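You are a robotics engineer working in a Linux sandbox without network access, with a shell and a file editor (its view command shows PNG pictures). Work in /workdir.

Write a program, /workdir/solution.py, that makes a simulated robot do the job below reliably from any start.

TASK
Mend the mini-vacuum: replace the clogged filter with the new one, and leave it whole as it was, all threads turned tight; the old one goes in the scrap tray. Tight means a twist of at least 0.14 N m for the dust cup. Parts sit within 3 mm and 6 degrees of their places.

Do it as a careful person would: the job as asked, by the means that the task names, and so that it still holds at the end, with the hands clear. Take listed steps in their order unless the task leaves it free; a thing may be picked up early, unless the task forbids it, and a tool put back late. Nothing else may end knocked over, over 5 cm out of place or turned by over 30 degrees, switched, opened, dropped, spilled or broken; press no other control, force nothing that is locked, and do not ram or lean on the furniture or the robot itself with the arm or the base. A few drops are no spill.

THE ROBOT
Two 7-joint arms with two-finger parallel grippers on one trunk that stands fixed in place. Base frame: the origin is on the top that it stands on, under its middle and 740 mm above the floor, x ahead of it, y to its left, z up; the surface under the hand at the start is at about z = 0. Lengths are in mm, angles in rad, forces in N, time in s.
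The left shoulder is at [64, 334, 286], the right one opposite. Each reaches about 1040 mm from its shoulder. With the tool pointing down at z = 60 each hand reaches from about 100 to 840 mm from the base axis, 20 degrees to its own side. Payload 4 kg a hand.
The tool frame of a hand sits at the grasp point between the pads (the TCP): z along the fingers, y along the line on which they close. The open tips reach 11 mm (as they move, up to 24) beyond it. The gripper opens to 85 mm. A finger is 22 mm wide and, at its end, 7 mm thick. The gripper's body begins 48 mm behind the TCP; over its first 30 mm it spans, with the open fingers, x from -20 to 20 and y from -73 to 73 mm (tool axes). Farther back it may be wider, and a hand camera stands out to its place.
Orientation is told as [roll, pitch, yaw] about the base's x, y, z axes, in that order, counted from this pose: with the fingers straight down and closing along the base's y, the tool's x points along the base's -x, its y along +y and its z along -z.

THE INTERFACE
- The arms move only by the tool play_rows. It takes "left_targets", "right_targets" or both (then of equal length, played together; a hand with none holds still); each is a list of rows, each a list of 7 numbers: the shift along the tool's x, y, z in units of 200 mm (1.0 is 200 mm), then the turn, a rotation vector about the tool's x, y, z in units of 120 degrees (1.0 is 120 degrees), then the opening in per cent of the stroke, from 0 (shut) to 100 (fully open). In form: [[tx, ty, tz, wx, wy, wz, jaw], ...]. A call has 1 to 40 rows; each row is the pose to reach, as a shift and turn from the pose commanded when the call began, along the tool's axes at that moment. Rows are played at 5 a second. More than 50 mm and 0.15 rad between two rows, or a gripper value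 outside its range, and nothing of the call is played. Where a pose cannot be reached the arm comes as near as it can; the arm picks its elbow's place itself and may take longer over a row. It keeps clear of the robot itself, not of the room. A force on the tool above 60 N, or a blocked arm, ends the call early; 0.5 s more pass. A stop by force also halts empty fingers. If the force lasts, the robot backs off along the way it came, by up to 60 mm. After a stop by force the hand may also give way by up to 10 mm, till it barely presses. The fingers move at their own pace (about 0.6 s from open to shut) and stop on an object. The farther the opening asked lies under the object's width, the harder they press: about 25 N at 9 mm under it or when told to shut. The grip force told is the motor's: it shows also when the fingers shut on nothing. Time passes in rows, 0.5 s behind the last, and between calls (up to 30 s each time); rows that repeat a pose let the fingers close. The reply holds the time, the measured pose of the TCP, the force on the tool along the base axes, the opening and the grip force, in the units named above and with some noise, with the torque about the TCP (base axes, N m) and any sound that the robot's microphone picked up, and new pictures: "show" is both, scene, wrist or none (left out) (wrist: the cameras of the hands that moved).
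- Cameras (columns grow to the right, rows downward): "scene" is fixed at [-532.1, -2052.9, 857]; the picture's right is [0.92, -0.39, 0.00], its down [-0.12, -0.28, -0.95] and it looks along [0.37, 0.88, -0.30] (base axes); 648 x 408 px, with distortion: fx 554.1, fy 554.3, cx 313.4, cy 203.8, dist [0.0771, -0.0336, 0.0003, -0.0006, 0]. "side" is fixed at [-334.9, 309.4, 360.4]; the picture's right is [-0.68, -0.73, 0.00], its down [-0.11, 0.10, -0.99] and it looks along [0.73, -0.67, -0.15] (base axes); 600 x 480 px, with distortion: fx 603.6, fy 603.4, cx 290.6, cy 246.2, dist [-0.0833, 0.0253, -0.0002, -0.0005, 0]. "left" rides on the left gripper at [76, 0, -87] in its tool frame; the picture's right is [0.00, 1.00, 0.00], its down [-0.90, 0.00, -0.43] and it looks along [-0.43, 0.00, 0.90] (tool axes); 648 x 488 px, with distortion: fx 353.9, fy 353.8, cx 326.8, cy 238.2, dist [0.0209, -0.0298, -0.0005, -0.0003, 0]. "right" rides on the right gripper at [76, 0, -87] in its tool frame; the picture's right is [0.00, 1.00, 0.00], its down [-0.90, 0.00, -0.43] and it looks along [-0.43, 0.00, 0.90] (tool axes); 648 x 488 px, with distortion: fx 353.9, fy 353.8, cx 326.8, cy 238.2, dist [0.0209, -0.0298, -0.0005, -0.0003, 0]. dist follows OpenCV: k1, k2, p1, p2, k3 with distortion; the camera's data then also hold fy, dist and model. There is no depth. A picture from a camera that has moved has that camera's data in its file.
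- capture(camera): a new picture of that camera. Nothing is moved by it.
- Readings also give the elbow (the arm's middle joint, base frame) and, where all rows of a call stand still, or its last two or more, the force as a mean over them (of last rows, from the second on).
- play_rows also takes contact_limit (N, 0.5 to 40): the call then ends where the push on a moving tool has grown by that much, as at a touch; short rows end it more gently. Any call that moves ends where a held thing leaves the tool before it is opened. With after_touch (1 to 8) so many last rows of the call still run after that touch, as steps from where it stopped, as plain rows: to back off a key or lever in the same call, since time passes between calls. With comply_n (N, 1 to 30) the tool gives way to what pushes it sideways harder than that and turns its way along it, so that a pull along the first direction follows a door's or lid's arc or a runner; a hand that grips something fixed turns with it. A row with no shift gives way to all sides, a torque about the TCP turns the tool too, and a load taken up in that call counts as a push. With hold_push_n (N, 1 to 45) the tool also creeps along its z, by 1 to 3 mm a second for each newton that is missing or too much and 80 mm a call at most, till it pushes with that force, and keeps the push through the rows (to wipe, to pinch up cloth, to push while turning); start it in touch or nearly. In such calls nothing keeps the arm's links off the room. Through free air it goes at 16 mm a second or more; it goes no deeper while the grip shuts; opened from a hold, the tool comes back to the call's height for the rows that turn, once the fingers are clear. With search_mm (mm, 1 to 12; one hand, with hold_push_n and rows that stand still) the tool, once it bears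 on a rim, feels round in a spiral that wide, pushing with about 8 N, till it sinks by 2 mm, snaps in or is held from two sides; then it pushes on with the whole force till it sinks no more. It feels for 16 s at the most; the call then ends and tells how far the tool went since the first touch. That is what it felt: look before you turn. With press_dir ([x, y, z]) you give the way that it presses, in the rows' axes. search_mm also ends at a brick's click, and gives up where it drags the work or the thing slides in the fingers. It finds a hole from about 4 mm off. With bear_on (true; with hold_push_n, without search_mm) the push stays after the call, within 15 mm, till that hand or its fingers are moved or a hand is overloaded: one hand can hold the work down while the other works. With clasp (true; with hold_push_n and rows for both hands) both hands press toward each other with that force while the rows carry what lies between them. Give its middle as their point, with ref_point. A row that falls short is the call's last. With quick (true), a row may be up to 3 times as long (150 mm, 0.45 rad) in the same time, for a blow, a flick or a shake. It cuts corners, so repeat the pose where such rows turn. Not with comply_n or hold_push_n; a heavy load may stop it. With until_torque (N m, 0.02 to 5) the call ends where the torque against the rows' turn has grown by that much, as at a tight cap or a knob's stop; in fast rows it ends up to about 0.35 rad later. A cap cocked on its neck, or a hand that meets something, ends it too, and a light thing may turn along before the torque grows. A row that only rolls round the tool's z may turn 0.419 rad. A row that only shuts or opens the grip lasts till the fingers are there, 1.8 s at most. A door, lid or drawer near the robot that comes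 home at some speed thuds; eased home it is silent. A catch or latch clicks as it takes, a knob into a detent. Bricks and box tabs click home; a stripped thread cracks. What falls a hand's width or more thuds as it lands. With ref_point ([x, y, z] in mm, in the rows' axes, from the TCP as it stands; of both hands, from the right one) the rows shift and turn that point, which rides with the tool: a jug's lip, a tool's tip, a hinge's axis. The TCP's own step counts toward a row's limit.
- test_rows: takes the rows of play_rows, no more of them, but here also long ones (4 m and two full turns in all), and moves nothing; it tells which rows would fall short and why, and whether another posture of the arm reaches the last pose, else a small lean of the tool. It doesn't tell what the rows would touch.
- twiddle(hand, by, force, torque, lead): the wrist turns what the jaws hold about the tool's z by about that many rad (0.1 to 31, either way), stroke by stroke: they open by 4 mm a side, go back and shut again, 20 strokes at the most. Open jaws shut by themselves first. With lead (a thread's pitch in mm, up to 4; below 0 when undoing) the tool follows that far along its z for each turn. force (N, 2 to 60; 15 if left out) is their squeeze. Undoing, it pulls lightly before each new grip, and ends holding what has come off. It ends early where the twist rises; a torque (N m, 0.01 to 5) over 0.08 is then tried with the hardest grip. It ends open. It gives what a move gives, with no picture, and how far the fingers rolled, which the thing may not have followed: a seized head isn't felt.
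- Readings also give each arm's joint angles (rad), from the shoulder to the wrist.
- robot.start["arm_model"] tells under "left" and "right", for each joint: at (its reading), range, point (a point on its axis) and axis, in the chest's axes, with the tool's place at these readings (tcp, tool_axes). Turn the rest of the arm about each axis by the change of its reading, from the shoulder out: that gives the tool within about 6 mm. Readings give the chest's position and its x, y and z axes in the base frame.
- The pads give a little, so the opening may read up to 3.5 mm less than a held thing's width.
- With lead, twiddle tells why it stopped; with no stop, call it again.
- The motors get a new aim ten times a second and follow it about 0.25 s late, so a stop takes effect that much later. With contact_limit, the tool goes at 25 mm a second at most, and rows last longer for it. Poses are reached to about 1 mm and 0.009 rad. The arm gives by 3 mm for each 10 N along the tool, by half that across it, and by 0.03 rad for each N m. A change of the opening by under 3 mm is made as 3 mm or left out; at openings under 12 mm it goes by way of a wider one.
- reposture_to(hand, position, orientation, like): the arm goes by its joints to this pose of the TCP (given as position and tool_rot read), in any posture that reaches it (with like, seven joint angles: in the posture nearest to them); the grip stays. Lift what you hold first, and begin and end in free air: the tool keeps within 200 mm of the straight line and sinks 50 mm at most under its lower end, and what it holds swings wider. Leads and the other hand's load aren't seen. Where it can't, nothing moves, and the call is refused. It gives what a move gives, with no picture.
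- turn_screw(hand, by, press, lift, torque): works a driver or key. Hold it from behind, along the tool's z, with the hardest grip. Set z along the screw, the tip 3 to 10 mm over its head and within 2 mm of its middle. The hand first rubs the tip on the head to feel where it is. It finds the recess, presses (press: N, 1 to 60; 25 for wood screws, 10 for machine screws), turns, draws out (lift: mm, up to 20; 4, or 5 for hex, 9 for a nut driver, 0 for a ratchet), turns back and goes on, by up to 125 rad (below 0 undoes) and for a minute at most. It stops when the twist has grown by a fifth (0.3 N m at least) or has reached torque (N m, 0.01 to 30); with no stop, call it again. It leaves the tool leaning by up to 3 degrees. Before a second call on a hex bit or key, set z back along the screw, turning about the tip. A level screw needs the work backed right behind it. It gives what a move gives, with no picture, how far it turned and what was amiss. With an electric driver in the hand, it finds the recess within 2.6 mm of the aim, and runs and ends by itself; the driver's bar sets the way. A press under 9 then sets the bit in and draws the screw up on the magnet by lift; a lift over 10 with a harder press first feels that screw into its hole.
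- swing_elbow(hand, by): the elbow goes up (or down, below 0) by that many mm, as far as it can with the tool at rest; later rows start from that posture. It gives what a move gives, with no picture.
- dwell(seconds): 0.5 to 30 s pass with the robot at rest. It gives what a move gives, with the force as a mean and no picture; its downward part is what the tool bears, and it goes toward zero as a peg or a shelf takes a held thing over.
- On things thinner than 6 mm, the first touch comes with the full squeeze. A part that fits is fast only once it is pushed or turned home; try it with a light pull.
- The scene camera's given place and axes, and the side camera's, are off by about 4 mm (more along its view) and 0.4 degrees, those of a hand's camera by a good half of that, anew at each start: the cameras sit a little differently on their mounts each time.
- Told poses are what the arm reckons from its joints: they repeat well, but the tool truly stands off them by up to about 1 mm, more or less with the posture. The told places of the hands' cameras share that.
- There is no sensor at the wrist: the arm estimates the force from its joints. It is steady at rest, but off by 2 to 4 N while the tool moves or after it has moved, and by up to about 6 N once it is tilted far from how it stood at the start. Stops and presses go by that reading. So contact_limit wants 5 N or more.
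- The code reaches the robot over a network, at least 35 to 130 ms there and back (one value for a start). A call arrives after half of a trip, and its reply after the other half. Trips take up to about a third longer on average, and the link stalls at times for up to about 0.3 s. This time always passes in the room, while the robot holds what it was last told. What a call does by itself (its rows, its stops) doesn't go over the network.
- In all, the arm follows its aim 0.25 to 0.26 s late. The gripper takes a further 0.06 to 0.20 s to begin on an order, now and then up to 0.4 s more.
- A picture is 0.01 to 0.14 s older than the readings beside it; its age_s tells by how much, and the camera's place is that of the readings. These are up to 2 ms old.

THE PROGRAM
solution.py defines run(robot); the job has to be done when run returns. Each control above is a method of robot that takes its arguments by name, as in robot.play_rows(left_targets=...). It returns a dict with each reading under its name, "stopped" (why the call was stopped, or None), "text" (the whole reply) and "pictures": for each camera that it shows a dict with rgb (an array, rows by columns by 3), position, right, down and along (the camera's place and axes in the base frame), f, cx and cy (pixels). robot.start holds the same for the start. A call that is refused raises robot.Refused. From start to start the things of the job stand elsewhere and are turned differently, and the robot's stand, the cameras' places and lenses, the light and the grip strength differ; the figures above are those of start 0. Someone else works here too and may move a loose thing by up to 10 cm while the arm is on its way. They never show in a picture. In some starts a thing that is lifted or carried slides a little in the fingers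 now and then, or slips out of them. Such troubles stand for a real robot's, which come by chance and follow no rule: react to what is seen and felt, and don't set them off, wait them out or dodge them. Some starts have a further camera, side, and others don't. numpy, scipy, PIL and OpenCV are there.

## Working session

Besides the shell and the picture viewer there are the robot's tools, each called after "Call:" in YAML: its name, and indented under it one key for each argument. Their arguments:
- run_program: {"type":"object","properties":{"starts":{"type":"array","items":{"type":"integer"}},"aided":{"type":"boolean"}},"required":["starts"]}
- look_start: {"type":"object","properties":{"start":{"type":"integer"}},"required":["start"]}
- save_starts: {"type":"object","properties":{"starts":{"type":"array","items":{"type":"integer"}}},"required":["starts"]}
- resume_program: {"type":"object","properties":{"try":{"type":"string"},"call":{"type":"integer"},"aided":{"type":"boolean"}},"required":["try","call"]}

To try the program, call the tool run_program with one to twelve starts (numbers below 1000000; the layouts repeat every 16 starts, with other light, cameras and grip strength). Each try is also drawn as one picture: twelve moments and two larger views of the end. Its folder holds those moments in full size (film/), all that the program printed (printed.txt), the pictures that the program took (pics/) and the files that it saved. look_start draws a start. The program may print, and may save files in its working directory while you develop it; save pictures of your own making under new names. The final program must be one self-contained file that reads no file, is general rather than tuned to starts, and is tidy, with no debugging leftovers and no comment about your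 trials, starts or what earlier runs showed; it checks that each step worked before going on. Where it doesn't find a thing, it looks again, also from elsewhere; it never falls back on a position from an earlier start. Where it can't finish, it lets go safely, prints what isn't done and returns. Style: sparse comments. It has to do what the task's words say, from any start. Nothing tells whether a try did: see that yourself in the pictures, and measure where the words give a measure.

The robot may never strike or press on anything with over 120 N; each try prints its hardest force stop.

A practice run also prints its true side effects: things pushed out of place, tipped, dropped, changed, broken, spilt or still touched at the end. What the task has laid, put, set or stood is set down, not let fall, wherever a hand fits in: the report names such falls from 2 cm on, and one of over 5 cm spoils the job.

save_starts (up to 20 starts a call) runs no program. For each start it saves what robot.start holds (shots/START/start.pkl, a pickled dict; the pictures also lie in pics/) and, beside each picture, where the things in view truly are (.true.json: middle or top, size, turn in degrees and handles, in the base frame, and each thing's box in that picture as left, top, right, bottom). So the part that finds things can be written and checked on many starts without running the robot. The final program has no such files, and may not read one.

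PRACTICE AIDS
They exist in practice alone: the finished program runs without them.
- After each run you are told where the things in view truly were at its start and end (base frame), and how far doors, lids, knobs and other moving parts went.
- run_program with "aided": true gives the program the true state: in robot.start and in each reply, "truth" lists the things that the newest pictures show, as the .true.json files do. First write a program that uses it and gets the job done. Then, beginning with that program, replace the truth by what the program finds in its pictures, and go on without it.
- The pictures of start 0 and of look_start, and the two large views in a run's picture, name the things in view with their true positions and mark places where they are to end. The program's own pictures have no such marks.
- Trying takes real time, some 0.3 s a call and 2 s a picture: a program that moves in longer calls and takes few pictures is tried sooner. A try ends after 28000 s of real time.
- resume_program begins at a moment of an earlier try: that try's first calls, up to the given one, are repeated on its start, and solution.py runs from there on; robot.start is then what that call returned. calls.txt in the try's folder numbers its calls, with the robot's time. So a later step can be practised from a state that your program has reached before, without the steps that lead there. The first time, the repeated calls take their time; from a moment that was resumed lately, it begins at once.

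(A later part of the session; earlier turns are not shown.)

```bash
cd /workdir && cat src/core.py
```

```text
"""Replace the filter of the mini-vacuum.

The left hand keeps the motor unit from spinning, the right hand does the rest and looks with its camera.
A pose is (x, y, z, yaw, tilt): the jaws always close level, and a positive tilt swings the fingers toward yaw.
"""
from contextlib import suppress
from dataclasses import dataclass
from itertools import product

import cv2
import numpy as np
from scipy.optimize import least_squares
from scipy.spatial.transform import Rotation

DEG = np.pi / 180
UP = np.array([0.0, 0.0, 1.0])
LEVEL = np.eye(3)[:2]
DOWNWARD = np.diag([-1.0, 1.0, -1.0])
UPPER_ARM, FOREARM, WRIST = 421.0, 314.0, 309.5
GATE = 85.0


class Trouble(Exception):
    """A step did not work."""


class NoWay(Trouble):
    """The hand cannot get there."""


class Stranded(Trouble):
    """Trying again would not help."""


def wrap(angle):
    return (angle + np.pi) % (2 * np.pi) - np.pi


def unit(v):
    return v / np.maximum(np.linalg.norm(v, axis=-1, keepdims=True), 1e-9)


def dot(a, b):
    return (a * b).sum(-1)


def level(angles):
    return np.stack([np.cos(angles), np.sin(angles), 0 * angles], -1)


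def axes(pose):
    """Tool axes of poses, as columns."""
    c, s = np.cos(pose[..., 3]), np.sin(pose[..., 3])
    ct, st = np.cos(pose[..., 4]), np.sin(pose[..., 4])
    return np.stack([np.stack([-ct * c, -ct * s, -st], -1), np.stack([-s, c, 0 * s], -1),
                     np.stack([st * c, st * s, -ct], -1)], -1)


def shifted(pose, by):
    return pose + np.r_[by, 0, 0]


def raised(pose, by):
    return shifted(pose, by * UP)


def cylinder(foot, radius, height, axis=UP):
    def distance(p):
        along = (p - foot) @ axis
        out = np.sqrt(np.maximum(dot(p - foot, p - foot) - along ** 2, 0))
        return np.maximum(out - radius, np.maximum(along - height, -along))
    return distance


def block(middle, size, yaw=0.0, ramp=False, hollow=False):
    """A box on the table; a ramp rises along its x, a hollow one is only its walls."""
    c, s = np.cos(yaw), np.sin(yaw)

    def distance(p):
        dx, dy = p[..., 0] - middle[0], p[..., 1] - middle[1]
        x, y = c * dx + s * dy, c * dy - s * dx
        side = np.maximum(abs(x) - size[0] / 2, abs(y) - size[1] / 2)
        gap = np.maximum(np.maximum(side, -side - 4) if hollow else side, p[..., 2] - size[2])
        if ramp:
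            gap = np.maximum(gap, (p[..., 2] * size[0] - (x + size[0] / 2) * size[2]) / np.hypot(size[0], size[2]))
        return gap
    return distance


def balls(centres, radii):
    def distance(p):
        square = dot(p, p)[..., None] - 2 * p @ centres.T + dot(centres, centres)
        return (np.sqrt(np.maximum(square, 0)) - radii).min(-1)
    return distance


def fingertip(opening):
    return np.interp(opening, [0, 26, 56, 70, 85], [24, 23.5, 21, 17, 11])


def hand_balls(opening):
    """The gripper with its camera and wrist as balls (x, y, z, radius) in the tool frame."""
    half, tip = opening / 2, fingertip(opening)
    shape = [(0, 0, -85, 37), (50, 0, -102, 20), (-38, 0, -100, 25), (58, 0, -150, 26)]
    shape += [(x, 0, z, 16) for x in (73, 90) for z in (-91, -106)]
    shape += [(0, 0, z, 38) for z in (-115, -145, -175)] + [(0, 0, z, 44) for z in (-215, -260, -305)]
    for side in (-1, 1):
        shape += [(x, side * (half + 6), tip - back, 7.5) for x in (-5, 5) for back in (7, 18, 29)]
        shape += [(0, side * (half + 14), tip - 47, 19), (0, side * (half / 2 + 36), tip - 72, 19),
                  (0, side * (half / 4 + 45), -80, 19), (56, side * 23, -150, 26), (22, side * 23, -150, 26)]
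    return np.array(shape, float)


class Hand:
    """One arm: its readings, its reach and its moves."""

    def __init__(self, robot, side):
        self.robot, self.side = robot, side
        start = robot.start
        base = np.array(start["arm_model"][side]["point"][0]) + start["chest position"]
        self.shoulder = np.array([base[0], base[1], start["chest position"][2]])
        self.read(start)
        self.jaw, self.shut = self.opening, 0.0

    def read(self, reply, aim=None):
        """Take in a reply; aim is the pose commanded, if the call got there."""
        position = np.array(reply[self.side + "_position"], float)
        self.rotation = Rotation.from_euler("xyz", reply[self.side + "_tool_rot"]).as_matrix() @ DOWNWARD
        _, y, z = self.rotation.T
        yaw = np.arctan2(-y[0], y[1])
        self.pose = self.unwound(np.r_[position, yaw, np.arctan2(z[0] * np.cos(yaw) + z[1] * np.sin(yaw), -z[2])])
        self.opening, self.joints = reply[self.side + "_opening"], reply[self.side + "_joint angles"]
        self.elbow = reply[self.side + "_elbow"]
        self.aim = self.pose.copy() if aim is None else aim.copy()
        self.aim_rotation = self.rotation if aim is None else axes(aim)

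    def posture(self, pose):
        """Elbow, wrist and the wrist's three angles, with the elbow up."""
        tool = axes(pose)
        wrist = pose[..., :3] - WRIST * tool[..., 2]
        reach = wrist - self.shoulder
        span = np.linalg.norm(reach, axis=-1)
        out = unit(reach * [1, 1, 0])
        rise = np.arcsin(reach[..., 2] / span) + np.arccos(
            np.clip((UPPER_ARM ** 2 + span ** 2 - FOREARM ** 2) / (2 * UPPER_ARM * span), -1, 1))
        elbow = self.shoulder + UPPER_ARM * (np.cos(rise)[..., None] * out + np.sin(rise)[..., None] * UP)
        fore, elbow_axis = unit(wrist - elbow), np.cross(UP, out)
        hinge = unit(np.cross(fore, tool[..., 2]) + 0.02 * elbow_axis)
        bent_over = pose[..., 4] < -1 if self.side == "left" else dot(hinge, elbow_axis) < 0
        hinge = hinge * np.where(bent_over, -1, 1)[..., None]
        swivel = np.arccos(np.clip(dot(hinge, elbow_axis), -1, 1))
        bend = np.arccos(np.clip(dot(fore, tool[..., 2]), -1, 1))
        roll = np.arctan2(dot(np.cross(hinge, tool[..., 1]), tool[..., 2]), -dot(hinge, tool[..., 1]))
        rough = pose[..., 3] - np.arctan2(out[..., 1], out[..., 0]) - np.pi
        return elbow, wrist, swivel, bend, rough + wrap(roll - rough)

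    def unwound(self, poses):
        """The same poses with the yaw that the last joint reaches them at."""
        poses = np.array(poses, float)
        roll = self.posture(poses)[4]
        poses[..., 3] += wrap(roll) - roll
        return poses

    def strain(self, poses):
        """How awkward poses are for the arm; infinite where it cannot take them."""
        _, wrist, swivel, bend, roll = self.posture(poses)
        span = np.linalg.norm(wrist - self.shoulder, axis=-1)
        cost = 0.1 * roll ** 2 + np.maximum(abs(roll) - 2, 0) * 3 + np.maximum(285 - span, 0) / 25
        if self.side == "right":
            cost += swivel ** 2 * np.where(bend < 0.6, 2, 0.5)
        return np.where((span > 254) & (span < 715) & (bend < 1.95) & (abs(roll) < 2.85), cost, np.inf)

    def body(self, poses, opening, load=None):
        """Centres and radii of the balls that make up forearm, hand and load."""
        shape = hand_balls(opening)
        if load is not None:
            shape = np.vstack([shape, load])
        centres = poses[..., None, :3] + shape[:, :3] @ np.swapaxes(axes(poses), -1, -2)
        elbow, wrist = self.posture(poses)[:2]
        links = [wrist + (elbow - wrist) * share for share in (0.2, 0.4, 0.6, 0.8, 1.0)]
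        return np.concatenate([centres, np.stack(links, -2)], -2), np.r_[shape[:, 3], [48] * len(links)]

    def rows(self, poses, jaw):
        turns = Rotation.from_matrix(self.aim_rotation.T @ axes(poses)).as_rotvec()
        for before, turn in zip(turns, turns[1:]):
            if np.linalg.norm(turn - before) > np.pi:
                turn -= 2 * np.pi * unit(turn)
        shifts = (poses[:, :3] - self.aim[:3]) @ self.aim_rotation / 200
        return np.c_[shifts, turns / (120 * DEG), np.full(len(poses), min(jaw / 0.85, 100))].tolist()

    def holds(self):
        return self.opening > self.shut + 8

    def play(self, poses, jaw=None, **options):
        """Play poses as rows; returns why they were cut short, or None."""
        self.jaw = self.jaw if jaw is None else jaw
        while len(poses):
            batch = poses[:40]
            reply = self.robot.play_rows(**{self.side + "_targets": self.rows(batch, self.jaw)}, **options)
            stop = reply["stopped"] or ("out of reach" if "out of reach" in reply["text"] else None)
            self.read(reply, None if stop or "hold_push_n" in options else batch[-1])
            if stop and not ("left the tool" in stop and self.holds()):
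                return stop
            done = np.linalg.norm((batch - self.pose) * [1, 1, 1, 200, 200], axis=1).argmin() + 1 if stop else 40
            poses = poses[done:]
        return None

    def move(self, *stops, step=30.0, turn=0.13, rest=0, **options):
        """Go straight from stop to stop."""
        poses = []
        for a, b in zip((self.aim,) + stops, stops):
            count = int(max(1, np.ceil(np.linalg.norm((b - a)[:3]) / step), np.ceil(np.hypot(*(b - a)[3:]) / turn)))
            poses += list(np.linspace(a, b, count + 1)[1:])
        return self.play(np.array(poses + [stops[-1]] * rest), **options)

    def reckon(self):
        """In free air the reading tells what is commanded, which is not known well after a stop or a push."""
        shift = self.pose - self.aim
        turn = Rotation.from_matrix(self.aim_rotation.T @ self.rotation).as_rotvec()
        self.aim = self.aim + shift * np.clip(np.linalg.norm(shift[:3]) / 2, 0.3, 1)
        turn *= np.clip(np.linalg.norm(turn) / 0.02, 0.3, 1)
        self.aim_rotation = self.aim_rotation @ Rotation.from_rotvec(turn).as_matrix()

    def trim(self, pose):
        """In free air, take out the error that is left at a pose."""
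        if np.linalg.norm(self.pose[:3] - pose[:3]) > 0.8:
            self.reckon()
            self.move(pose, rest=1)

    def grip(self, jaw):
        self.play(self.aim[None], jaw)
        return self.opening

    def call(self, name, **arguments):
        reply = getattr(self.robot, name)(hand=self.side, **arguments)
        self.read(reply)
        return reply

    def reposture(self, pose, like):
        turn = Rotation.from_matrix(axes(pose) @ DOWNWARD).as_euler("xyz")
        self.call("reposture_to", position=pose[:3].tolist(), orientation=turn.tolist(), like=like)

    def lift_elbow(self):
        """Clearances are reckoned with the elbow up, but the arm may let it sink on its way."""
        sunk = self.posture(self.pose)[0][2] - self.elbow[2]
        if sunk > 80:
            self.call("swing_elbow", by=float(sunk))

    def can_follow(self, poses):
        some = poses[np.unique(np.linspace(0, len(poses) - 1, 40).round().astype(int))]
        reply = self.robot.test_rows(**{self.side + "_targets": self.rows(some, self.jaw)})
        return "fall short" not in reply["text"]

    def line(self, a, b):
        """Poses from a to b, swinging round the arm's own base."""
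        ends = np.array([a, b], float)
        reach = ends[:, :2] - self.shoulder[:2]
        ends[:, 0], ends[:, 1] = np.hypot(*reach.T), np.arctan2(reach[:, 1], reach[:, 0])
        change = ends[1] - ends[0]
        length = np.linalg.norm([change[0], change[1] * ends[:, 0].max(), change[2]])
        count = int(max(1, np.ceil(length / 28), np.ceil(np.hypot(*change[3:]) / 0.13)))
        poses = ends[0] + np.arange(1, count + 1)[:, None] / count * change
        poses[:, :2] = self.shoulder[:2] + poses[:, :1] * np.c_[np.cos(poses[:, 1]), np.sin(poses[:, 1])]
        return poses


def clearance(hand, poses, opening, solids, load=None, floor=-3.0):
    """Least distance from the arm at each pose to the solids and to a floor."""
    centres, radii = hand.body(poses, opening, load)
    least = (centres[..., 2] - radii).min(-1) - floor
    for solid in solids:
        least = np.minimum(least, (solid(centres) - radii).min(-1))
    return least


def routes(hand, goal, solids, load=None):
    """Clear ways for the hand to a pose, low and short ones first."""
    start = hand.aim
    opening = max(hand.jaw, hand.opening)
    at_ends = clearance(hand, np.array([start, goal]), opening, solids, load) - 1.5
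    ways = [[]] if np.linalg.norm((goal - start)[:2]) < 80 or min(start[2], goal[2]) > 190 else []
    for height in (190, 230, 270, 320, 370, 420):
        ups = []
        for end in (start, goal):
            rise, back = max(height - end[2], 0), -axes(end)[:, 2]
            ups.append([raised(end, rise)] + ([shifted(end, back * rise / back[2])] if 0.4 < back[2] < 0.99 else []))
        ways += [[a, b] for a in ups[0] for b in ups[1]]
    dice = np.random.default_rng(0)
    for count in range(300):
        via = (start + goal) / 2 + dice.normal(size=5) * [90, 90, 0, 0.6, 0.2]
        via[2] = dice.uniform(250, 450)
        lift = dice.uniform(0, 1, 2) * np.maximum(via[2] - [start[2], goal[2]], 0)
        turning = [np.r_[via[:3], end[3], 0] for end in (start, goal)] if count % 2 else [via]
        ways.append([raised(start, lift[0]), *turning, raised(goal, lift[1])])
    for margin in (25, 12):
        for way in ways:
            stops = [start] + way + [goal]
            poses = np.vstack([hand.line(a, b) for a, b in zip(stops, stops[1:]) if abs(a - b).max() > 1e-6] or [goal])
            away = [np.linalg.norm(poses[:, :3] - end[:3], axis=1) for end in (start, goal)]
            need = np.minimum(margin, np.minimum(at_ends[0] + away[0] / 8, at_ends[1] + away[1] / 8))
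            if np.isfinite(hand.strain(poses[away[0] > 20])).all() and (
                    clearance(hand, poses, opening, solids, load) >= need).all():
                yield poses
```

```bash
cd /workdir && sed -n 1,340p src/job.py
```

```text
WORK_AREA = np.array([290.0, -250.0])
HOLD_HEIGHT, HOLD_TILT, HOLD_SHORT = 102.0, -78 * DEG, 7.0
BENT_OVER = [0.25, 0.1, 0.0, 2.2, 0.2, -0.8, 0.0]
THREAD = 2 * np.pi * TURNS
TORQUE = 0.25
LIGHT_GRIP = 32.3
# Fingers that shut further would catch a slipping cup by its nozzle and pull that off.
CUP_GRIP = 39.0
# On the filter's cap the sleeve tips toward the camera more readily than away from it.
SET_BACK = 0.9
# The way of the sleeve's mouth over the filter's cap: offset toward its low side, height and lean.
HOOK = [(5, 12, 0.45), (5, 1.5, 0.45), (-1.5, 1.2, 0.45), (-2, -1.8, 0.22), (-2, -5, 0), (0, -10, 0)]


class Job(Planner):
    def __init__(self, robot):
        super().__init__(robot)
        self.gate = self.gape = 0
        self.mishaps, self.bumps, self.tight, self.nozzle_off = [], [], False, False
        self.waiting, self.left_gate = self.left.unwound([530, 190, 440, 160 * DEG, HOLD_TILT]), None

    # ---- moving

    def travel(self, hand, goal, then=None):
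        """Go to a pose by a clear way, if the arm can, and can go on from there to a further pose."""
        load = self.held.load(*self.in_hand) if self.held and hand is self.right else None
        for _, poses in zip(range(5), routes(hand, goal, self.solids(hand), load)):
            if hand.can_follow(poses if then is None else np.vstack([poses, hand.line(goal, then)])):
                stop = hand.play(poses)
                if hand is self.right:
                    self.gate = hand.aim[2] + 50 if stop else 0
                self.check_held()
                if stop:
                    raise Trouble(f"the {hand.side} arm was stopped on its way: {stop}")
                hand.reckon()
                return True
        return False

    def unwind(self, hand, pose, like):
        """Near the upright, the upper arm winds joints 1 and 3 against each other; undo that at a pose in free air."""
        if abs(hand.joints[2]) > 0.7 and self.travel(hand, pose):
            with suppress(hand.robot.Refused):
                hand.reposture(pose, like)

    def unwind_right(self):
        if not self.held:
            reach = WORK_AREA - self.right.shoulder[:2]
            heading = np.arctan2(reach[1], reach[0])
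            self.unwind(self.right, np.r_[WORK_AREA, 380, heading + np.pi, 0], [heading, 0.0, 0.0, 1.8, 0.0, 1.55, 0.0])

    def go_above(self, poses, cost, sighting=False):
        """Go above the best of these poses that can be reached; for sighting, so that the camera sees past the load."""
        self.unwind_right()
        cost = cost + sum(6 * nearness(poses, pose) for pose in self.bumps)
        for _ in range(8):
            if not np.isfinite(cost).any():
                break
            best = poses[np.argmin(cost)]
            aside = 0
            if sighting:
                aside = np.interp(best[4], [-0.87, 0, 0.87], [65, 32, -22]) + 1.3 * (self.held.radius - 17)
            gate = shifted(best, GATE * UP + aside * level(best[3]))
            if self.travel(self.right, gate, then=best):
                self.gate = gate[2]
                self.right.lift_elbow()
                return best
            cost += 2 * nearness(poses, best)
            cost[(poses == best).all(1)] = np.inf
        raise NoWay("there is no clear way for the right hand")

    def rise(self):
        if self.right.aim[2] < self.gate - 1:
            self.right.move(raised(self.right.aim, self.gate - self.right.aim[2]), step=12)
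            self.right.reckon()
        self.check_held()

    def check_held(self):
        part = self.held
        if part and not self.right.holds():
            self.held, part.place, part.foot, part.fallen = None, None, self.right.pose[:3], True
            part.spin += self.right.pose[3]
            raise Trouble(f"the {part.name} slipped out of the fingers")

    # ---- looking

    def overview(self, centre):
        """Views of a place from high up and from four sides."""
        hand, views = self.right, []
        reach = centre - hand.shoulder[:2]
        yaws = np.arctan2(reach[1], reach[0]) + np.array([40, 130, 220, 310]) * DEG
        poses = hand.unwound(np.c_[np.r_[centre, 380] - 80 * level(yaws), yaws, np.zeros(4)])
        hand.jaw = hand.jaw if self.held else 85
        self.unwind_right()
        for pose in poses[::-1 if hand.posture(hand.aim)[4] > 0 else 1]:
            if self.travel(hand, pose):
                views.append(self.eyes.shot())
        return self.eyes.develop(views) if len(views) > 1 else []

    def rounds(self, centre):
        """Overviews of a place, then of the places round it."""
        for shift in ((0, 0), (0, -130), (0, 130), (130, 0), (-100, 0)):
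            views = self.overview(centre + shift)
            if views:
                yield centre + shift, views

    def survey(self):
        cup, eyes = self.cup, self.eyes
        for centre, views in self.rounds(WORK_AREA):
            cup.foot = search(views, cup.look, grid(centre, 250, 5, cup.seat), UP)[0]
            if cup.foot is not None and eyes.calibrate(views, cup) > 0.42:
                break
        else:
            raise Trouble("the vacuum is not to be seen")
        self.stand = cup.foot[:2]
        if np.linalg.norm(self.stand - centre) > 120:
            centre, views = self.stand, self.overview(self.stand) or views
        self.settle(cup, cup.foot, UP)
        close = []
        for roll in (1.6, -0.5, -2.6):
            self.go_above(*self.wound(roll))
            close.append(eyes.look())
        eyes.calibrate(views + close, cup)
        self.stand, eyes.table_views = cup.foot[:2], views
        for part in (cup, self.shroud, self.sleeve, self.old):
            self.settle(part, np.r_[self.stand, part.seat], UP)
        self.tray = eyes.find_tray(views, centre)
        if self.tray is None:
            self.seek_tray()
        if not self.find(self.new, views, centre):
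            self.seek(self.new)

    def seek_tray(self):
        for centre, views in self.rounds(self.stand):
            self.tray = self.eyes.find_tray(views, centre)
            if self.tray is not None:
                return
        raise Trouble("the scrap tray is not to be seen")

    def find(self, part, views, centre):
        """Search views for a part, however it has come to rest."""
        screens, found = self.things([part]), []
        for feet, ups in self.resting(part, centre):
            foot, axis, score = search(views, part.look, feet, ups, part.length / 2, screens)
            found.append((foot, axis, score))
            if part.foot is None and score > 0.62:
                break
            if 0.25 < score < 0.85:
                middle = foot + part.length / 2 * axis
                askew = fit(views, part.look, foot, axis, 10 * np.eye(3), 0.4 * across(axis), middle, screens)
                if askew[2] > score + 0.1:
                    found.append(askew)
        else:
            for feet, ups in [self.perching(part)] + ([] if self.tray is None else [self.propped(part)]):
                found.append(search(views, part.look, feet, ups, part.length / 2, screens, free=True))
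        score, foot, axis = max(((score - self.doubt(foot), foot, axis) for foot, axis, score in found),
                                key=lambda placement: placement[0])
        if score > 0.42:
            self.settle(part, foot, axis)
        return score > 0.42

    def seek(self, part):
        last = self.stand if part.foot is None else part.foot[:2]
        for centre, views in self.rounds(self.stand + np.clip((last - self.stand) / 2, -60, 60)):
            tray = self.eyes.find_tray(views, centre)
            self.tray = self.tray if tray is None else tray
            self.review(views, centre)
            if self.find(part, views, centre):
                return
        raise Stranded(f"the {part.name} is not to be seen")

    def review(self, views, centre):
        """Follow up parts that have been knocked or moved aside."""
        for part, place in [(part, part.place) for part in self.parts if part.place in (TABLE, TRAY)]:
            try:
                self.locate(part, views)
            except Trouble:
                if not self.find(part, views, centre):
                    part.place = place

    def locate(self, part, views, height=0.0):
        """Make sure that a part is about where it is believed to be, to within this height, and note just where."""
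        shifts = np.diag([6, 6, height]) if height else 6 * LEVEL
        turns = [0.12 * UP] if abs(part.axis[2]) < 0.9 else []
        foot, axis, score = fit(views, part.look, part.foot, part.axis, shifts, turns, part.middle, self.things([part]))
        if score < 0.33:
            part.place = None
            raise Trouble(f"the {part.name} is not where it was")
        self.settle(part, foot, axis)

    def wedged(self):
        """Whether the cup has slid so far that the fingers have left its wall."""
        return self.held is self.cup and self.right.opening < 2 * self.cup.radius - 4

    def watch_held(self):
        """See how the part sits in the fingers."""
        part, view = self.held, self.eyes.look()
        look = sleeve_look(self.right.opening) if part is self.sleeve else part.look
        self.in_hand = self.eyes.in_hand(view, look, self.in_hand, self.wedged())
        part.foot, part.axis = view.tcp + view.tool @ self.in_hand[0], view.tool @ self.in_hand[1]
        return view

    def sight_seat(self, view):
        """The middle of the part that the held one goes over, and that of its seat."""
        if self.held is self.new:
            foot, _, score = fit([view], MOTOR_LOOK, np.r_[self.stand, 0], UP, np.diag([5, 5, 3]),
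                                 screens=self.things(motor=False))
            self.stand = foot[:2] if score > 0.6 else self.stand
            return self.stand, self.stand
        below = {self.sleeve: self.new, self.shroud: self.sleeve, self.cup: self.shroud}[self.held]
        self.locate(below, [view], 3)
        if below.place != STAND:
            raise Trouble(f"the {below.name} is not in its seat")
        # With the height settled, one view tells the place better.
        self.locate(below, [view])
        return below.foot[:2], self.stand if self.held is self.shroud else below.foot[:2]

    # ---- the left hand

    def ready_left(self):
        """Bend the left wrist over, so that it can grip from the side with its camera on top."""
        left = self.left
        if not self.travel(left, left.unwound([440, 230, 450, 165 * DEG, -30 * DEG])):
            raise Trouble("the left arm cannot get out of the way")
        left.reposture(self.waiting, BENT_OVER)

    def hold_motor(self):
        if self.left_gate is not None:
            return
        left = self.left
        poses = left.unwound(spread(np.r_[self.stand, HOLD_HEIGHT], np.arange(40, 125, 5) * DEG, [HOLD_TILT]))
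        ahead = axes(poses)[:, :, 2]
        poses[:, :3] -= HOLD_SHORT * ahead
        gates = poses - np.c_[40 * ahead - 45 * UP, np.zeros((len(poses), 2))]
        solids = self.solids(left, [part for part in self.parts if part.place == STAND], other_arm=False, motor=False)
        room = np.min([clearance(left, poses + share * (gates - poses), 85, solids) for share in (0, 0.5, 1)], 0)
        cost = left.strain(poses) + np.exp(-room / 8) + (poses[:, 3] - 70 * DEG) ** 2
        for best in np.argsort(cost)[:4]:
            if room[best] > -2 and self.travel(left, gates[best], then=poses[best]):
                break
        else:
            raise Trouble("the left hand cannot get at the motor unit")
        self.left_gate = gates[best]
        if left.move(poses[best], step=5, rest=1, contact_limit=10):
            raise Trouble("the left hand met something beside the motor unit")
        left.trim(poses[best])
        if abs(left.grip(0) - 55) > 4:
            raise Trouble("the left hand has not got hold of the motor unit")

    def release_motor(self):
        if self.left_gate is not None:
            gate, self.left_gate = self.left_gate, None
            self.left.grip(85)
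            self.left.move(gate, step=15)
            self.travel(self.left, self.waiting)
            self.unwind(self.left, self.waiting, BENT_OVER)

    # ---- the right hand

    def approach(self, part, plan, gape):
        """Bring the open fingers round a part, looking twice on the way, as it may be moved meanwhile."""
        right = self.right
        right.jaw = self.gape = gape
        for _ in range(4):
            pose = self.go_above(*plan())
            for height in (42, 0):
                middle, axis = part.middle, part.axis
                self.locate(part, [self.eyes.look()])
                if np.linalg.norm(part.middle - middle) > 5 or part.axis @ axis < 0.997:
                    break
                pose = shifted(pose, part.middle - middle)
                if right.move(raised(pose, height), step=5, contact_limit=9):
                    self.bumps.append(pose)
                    part.place = STAND if part.place == STAND else None
                    raise Trouble(f"the fingers met something beside the {part.name}")
            else:
                return
            self.rise()
        raise Trouble(f"the {part.name} does not stay put")

    def grasp(self, part, plan, gape, by_ends=False):
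        right, width = self.right, part.length if by_ends else 2 * part.radius
        self.approach(part, plan, gape)
        right.shut = CUP_GRIP if part is self.cup else 0
        if not (16 if part is self.sleeve else width - 5) < right.grip(right.shut) < width + 5:
            part.place = None
            raise Trouble(f"the fingers missed the {part.name}")
        self.held, self.in_hand = part, gripped(part, right.pose, by_ends)
        part.place, part.spin, part.fallen = HAND, part.spin - right.pose[3], False

    def comes_free(self):
        stop = self.right.move(raised(self.right.aim, 15), step=5, contact_limit=12)
        self.check_held()
        return not stop

    def lift(self):
        if not self.comes_free():
            name = self.held.name
            self.let_go()
            raise Trouble(f"the {name} is stuck")
        self.rise()
        self.watch_held()

    def let_go(self):
        part, right = self.held, self.right
        part.spin += right.pose[3]
        foot, axis = right.pose[:3] + right.rotation @ self.in_hand[0], right.rotation @ self.in_hand[1]
        self.gape = part.gape_for(self.in_hand)
        right.grip(self.gape)
        self.held = None
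        self.settle(part, foot, axis)
        self.rise()

    def lower(self, pose):
        """Set the held part down on the table or in the tray. It touches early if it has slid, or on an obstacle."""
        right, rest = self.right, pose[2] + axes(pose)[2] @ self.in_hand[0]
        if not right.move(raised(pose, 12), step=5, contact_limit=10):
            right.move(raised(pose, -8), step=2, contact_limit=6)
        self.check_held()
        if right.pose[2] - pose[2] < 9:
            return True
        self.watch_held()
        return self.held.foot[2] - rest < 9

    def upright_at(self, centre, height, lean=0.0):
        """The pose that has the foot of the held part there, at the hand's present yaw."""
        return carrying(np.r_[centre, height][None], self.right.aim[3:4], self.in_hand, lean)[0]

    def insert(self, entry, seat):
        """Lower the held part over what stands on the motor unit and into its seat, feeling for it at the end."""
        part, right = self.held, self.right
        home = self.upright_at(seat, part.seat)
        if tip_height(home, right.opening) < NECK - 1:
            return False
        way = [(seat, NECK)] if part is self.new else [(entry, 184), (entry, 152), (seat, NECK + 5)]
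        clear, *way = (self.upright_at(centre, height) for centre, height in way)
        right.move(raised(home, GATE), rest=1)
        if right.move(clear, step=5, rest=1, contact_limit=10):
            return False
```

```bash
cd /workdir && sed -n 341,670p src/job.py
```

```text
        right.trim(clear)
        right.move(*way, raised(home, -6), step=3, contact_limit=6)
        slack = 4.2 if part is self.new else 2.5
        for _ in range(2):
            self.check_held()
            if right.pose[2] - home[2] > slack:
                down = (-UP @ right.rotation).tolist()
                right.play(np.array([right.aim] * 2), hold_push_n=8, search_mm=4, press_dir=down)
        self.check_held()
        # A cup that has reached the neck may have caught its thread; lifted, it would take the motor unit along.
        return right.pose[2] - home[2] < (15 if part is self.cup else slack + 1)

    def round_out(self, centre):
        """The grip squashes the empty sleeve. Let out on the filter's cap, it takes the cap in and then stays round."""
        right = self.right
        rest = self.upright_at(centre + SET_BACK * level(right.aim[3])[:2], FILTER_TOP)
        right.move(raised(rest, 8), step=8, rest=1)
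        right.trim(raised(rest, 8))
        right.move(raised(rest, -1.5), step=1.5, contact_limit=5)
        self.check_held()
        right.play(np.array([right.aim] * 5), LIGHT_GRIP)
        right.move(raised(right.aim, -2.5), step=1)
        right.grip(0)
        self.check_held()

    def hook(self, centre, side):
        """Poses that put the round sleeve over the filter's cap at a slant, which centres it, and straighten it."""
        ahead = level(self.right.aim[3])[:2]
        return np.array([self.upright_at(centre + side * out * ahead, FILTER_TOP + up, side * lean)
                         for out, up, lean in HOOK])

    def hook_on(self, centre):
        right, hooks = self.right, np.array([self.hook(centre, side) for side in (1, -1)])
        clear, *way = hooks[np.argmin(self.rate_on_stand(self.sleeve, hooks[:, 0]))]
        right.move(clear, step=8, turn=0.08, rest=1)
        right.trim(clear)
        right.move(*way, step=2.5, turn=0.05, contact_limit=8)
        self.check_held()

    def hook_further(self, centre):
        """Go on with a sleeve that has tipped and caught the cap by its low side; pulled off, it drags the filter."""
        right, sleeve = self.right, self.sleeve
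        way = self.hook(centre, np.copysign(1, sleeve.axis @ level(right.aim[3])))[2:]
        caught = right.opening >= LIGHT_GRIP and sleeve.foot[2] - sleeve.radius * sleeve.lean < FILTER_TOP - 2
        if not (caught and np.isfinite(self.rate_on_stand(sleeve, way)).all()):
            return False
        right.move(*way, step=2.5, turn=0.05, contact_limit=8)
        self.check_held()
        return True

    def over_cap(self):
        sleeve = self.sleeve
        self.watch_held()
        highest = sleeve.foot[2] + sleeve.radius * sleeve.lean
        return self.right.opening >= LIGHT_GRIP and sleeve.lean < 0.2 and highest < FILTER_TOP - 1

    def slip_over(self, centre):
        """Get the sleeve's mouth over the filter's cap, see that it is, and slide it down."""
        right, sleeve = self.right, self.sleeve
        if right.opening < LIGHT_GRIP:
            self.round_out(centre)
        else:
            self.hook_on(centre)
        if not (self.over_cap() or self.hook_further(centre) and self.over_cap()):
            return False
        home = self.upright_at(centre, sleeve.seat)
        right.move(self.upright_at(centre, sleeve.foot[2]), step=2, turn=0.05)
        right.move(raised(home, max(NECK + 1 - tip_height(home, right.opening), -1)), step=4, contact_limit=8)
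        self.check_held()
        return right.pose[2] - home[2] < 32

    def fit_on(self):
        part = self.held
        for _ in range(3):
            poses, cost = self.placings(part, STAND, self.in_hand)
            if part is self.cup:
                # Begun at this heading, the thread's fixed length ends with the nozzle pointing as it did.
                cost = cost + 20 * abs(wrap(part.spin + poses[:, 3] - THREAD))
            self.go_above(poses, cost, sighting=True)
            entry, seat = self.sight_seat(self.watch_held())
            if self.wedged():
                raise Trouble("the dust cup hangs askew in the fingers")
            if self.slip_over(seat) if part is self.sleeve else self.insert(entry, seat):
                break
            self.rise()
            self.watch_held()
        else:
            raise Trouble(f"the {part.name} does not go home")
        self.let_go()
        part.foot, part.axis = np.r_[seat, part.seat], UP
        self.locate(part, [self.eyes.look()], 0 if part is self.cup else 9)

    def put(self, place):
        part = self.held
        planned = self.go_above(*self.placings(part, place, self.in_hand))
        foot, axis = planned[:3] + axes(planned) @ self.in_hand[0], axes(planned) @ self.in_hand[1]
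        lean, spot = slant(self.in_hand) - planned[4], (foot + part.length / 2 * axis) * [1, 1, 0]
        view = self.watch_held()
        if place == TRAY:
            self.tray = self.eyes.check_tray(view, self.tray, part.solids())
            if self.tray is None:
                raise Trouble("the scrap tray is not where it was")
        pose = carrying(foot[None], planned[3:4], self.in_hand, lean)[0]
        free = place == TRAY or self.eyes.still_bare(view, spot, part.radius + 2, part.solids())
        if not (free and self.lower(pose)):
            self.taken_spots.append(cylinder(spot, 20, 60))
            raise Trouble(f"something is in the way of the {part.name}")
        self.let_go()
        if abs(axis[2]) > 0.9:
            foot, axis = foot - part.radius * np.hypot(*axis[:2]) * UP, np.sign(axis[2]) * UP
        part.foot, part.axis = foot, axis
        self.locate(part, [self.eyes.look()])

    def set_aside(self):
        self.rise()
        for place in ASIDE[:-1]:
            with suppress(NoWay):
                return self.put(place)
        return self.put(ASIDE[-1])

    def advance(self, part, goal):
        """Take a part to its goal, or a step toward it; one that has fallen there is set down anew, if it can be."""
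        step = self.next_step(part, goal)
        if step is None and part.place == goal:
            part.fallen = False
            return
        if step is None:
            part, step = self.blocker(part, goal)
        place, *grip = step
        if part.place == TABLE and place in ASIDE:
            self.awkward_spots.append(part.middle)
        self.grasp(part, lambda: self.choose_grasp(part, place, *grip), *grip)
        self.lift()
        if place == STAND:
            self.fit_on()
        else:
            self.put(place)

    def recover(self, trouble):
        """After a mishap, get the right hand clear; gives up after many."""
        self.mishaps.append(str(trouble))
        if isinstance(trouble, Stranded) or len(self.mishaps) > 12 or self.mishaps.count(str(trouble)) > 4:
            raise trouble
        print(f"Trying again: {trouble}.")
        if not self.held and self.gate:
            self.right.grip(self.gape)
        try:
            self.rise()
        except Trouble as further:
            self.recover(further)

    def arrange(self, *goals):
        """Bring parts to their places in this order, going back to any that turns out not to be there."""
        for _ in range(len(goals) + 20):
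            try:
                if self.tray is None:
                    self.seek_tray()
                if self.held:
                    self.set_aside()
                self.release_motor()
                lost = [part for part in self.parts if part.place is None]
                pending = [(part, place) for part, place in goals
                           if part.place != place or place == TRAY and part.fallen]
                if lost:
                    self.seek(lost[0])
                elif pending:
                    self.advance(*pending[0])
                else:
                    return
            except Trouble as trouble:
                self.recover(trouble)
        raise Stranded("the parts do not stay where they are put")

    # ---- the thread

    def wound(self, roll):
        """Poses on the cup in which the last joint stands near this angle."""
        poses, cost = self.grasps(self.cup, self.cup.gape)
        return poses, np.where(np.isinf(cost), np.inf, abs(self.right.posture(poses)[4] - roll))

    def take_cup(self, roll):
        """Hold the motor unit and grip the cup on it."""
        self.hold_motor()
        self.grasp(self.cup, lambda: self.wound(roll), self.cup.gape)
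        self.in_hand = self.in_hand[0], -UP

    def twist(self, angle, pitch, **options):
        """Turn the held cup about its axis, stroke by stroke; returns the angle turned."""
        cup, right, way, turned = self.cup, self.right, np.sign(angle), 0.0

        def helix(by, pitch):
            angles = np.linspace(0, by, int(abs(by) / 0.14) + 2)[1:]
            feet = cup.foot + angles[:, None] * pitch / (2 * np.pi) * UP
            return carrying(feet, right.aim[3] + angles, self.in_hand)

        while abs(angle - turned) > DEG:
            begin, room = right.aim[3], 2.7 - way * right.posture(right.aim)[4]
            if room < min(1, abs(angle - turned)):
                right.grip(68)
                right.play(helix(-way * min(5.4 - room, abs(angle - turned) + 1), 0))
                right.grip(CUP_GRIP)
                cup.spin += begin - right.aim[3]
                continue
            stop = right.play(helix(way * min(room, abs(angle - turned)), pitch), **options)
            turned += right.aim[3] - begin
            cup.foot = cup.foot + (right.aim[3] - begin) * pitch / (2 * np.pi) * UP
            if stop:
                break
        return turned

    def unscrew(self):
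        """Ends with the cup free in the right hand, or fallen from it."""
        cup, angle = self.cup, THREAD + 50 * DEG
        while True:
            try:
                self.take_cup(-2.6)
                angle = max(angle - self.twist(angle, PITCH), np.pi)
                cup.seat = CUP_SEAT + PITCH * TURNS
                if not self.comes_free():
                    self.let_go()
                    self.settle(cup, np.r_[self.stand, cup.seat], UP)
                    raise Trouble("the dust cup is still on its thread")
                self.rise()
                self.watch_held()
                return
            except Trouble as trouble:
                self.recover(trouble)
                self.release_motor()
                if cup.place is None:
                    self.seek(cup)
                if cup.place != STAND:
                    return

    def screw_on(self):
        """Returns whether the thread ran its length and came tight."""
        cup, right = self.cup, self.right
        self.take_cup(2.6)
        cup.foot = cup.foot - UP
        turned = -self.twist(45 * DEG - THREAD, PITCH, until_torque=0.3)
        reply = right.call("twiddle", by=14, force=25, lead=PITCH, torque=TORQUE)
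        turned += reply["fingers rolled"]
        self.let_go()
        cup.seat, cup.spin = CUP_SEAT, 0.0
        self.settle(cup, np.r_[self.stand, cup.seat], UP)
        return "rose to the torque" in (reply["stopped"] or "") and turned > THREAD - 90 * DEG

    def close_up(self):
        cup = self.cup
        while True:
            self.arrange(*[(part, STAND) for part in (self.new, self.sleeve, self.shroud, cup)])
            try:
                came_tight = self.screw_on()
                self.release_motor()
                views = self.overview(self.stand) or [self.eyes.look()]
                self.locate(cup, views, 6)
                self.tight = came_tight and cup.place == STAND
                if self.tight:
                    return views
                self.settle(cup, np.r_[self.stand, cup.seat], UP)
                self.recover(Trouble("the dust cup has not come down tight"))
                self.unscrew()
            except Trouble as trouble:
                self.recover(trouble)

    # ---- the job

    def mend(self):
        cup, shroud, sleeve, old, new = self.parts
        self.ready_left()
        self.survey()
        self.unscrew()
        self.arrange((cup, TABLE), (shroud, TABLE), (sleeve, TABLE), (old, TRAY))
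        views = self.close_up()
        self.nozzle_off = not self.eyes.shows(views, cup.foot + (cup.length - 6) * UP, "dark")
        try:
            self.locate(old, views)
        except Trouble as trouble:
            self.recover(trouble)
        self.arrange((old, TRAY))
        if self.undone():
            raise Stranded("the vacuum is not whole")

    def empty_right(self):
        with suppress(Exception):
            if self.held:
                self.set_aside()
        if self.held:
            self.right.move(raised(self.right.aim, 20 - self.right.aim[2]), step=4, contact_limit=6)
            self.let_go()

    def clear_right(self):
        if self.gate:
            self.right.grip(self.gape)
        self.gate = 330
        self.rise()

    def retire(self):
        """Leave both hands empty, open and clear; a step that fails does not keep the others from being tried."""
        for step in (self.empty_right, self.clear_right, self.release_motor):
            with suppress(Exception):
                step()

    def undone(self):
        missing = [f"the {part.name} is not in its seat" for part in (self.new, self.sleeve, self.shroud, self.cup)
                   if part.place != STAND]
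        if not self.tight:
            missing.append("the dust cup has not been turned tight")
        if self.nozzle_off:
            missing.append("the nozzle is not on the dust cup")
        if self.old.place != TRAY:
            missing.append("the clogged filter is not in the scrap tray")
        return missing


def run(robot):
    job = Job(robot)
    try:
        job.mend()
        print("Done: the new filter is in, the dust cup is tight and the old filter is in the scrap tray.")
    except Exception as trouble:
        print(f"Stopped, because {trouble}.")
        print(f"Not done: {'; '.join(job.undone()) or 'the last check'}.")
    job.retire()
```

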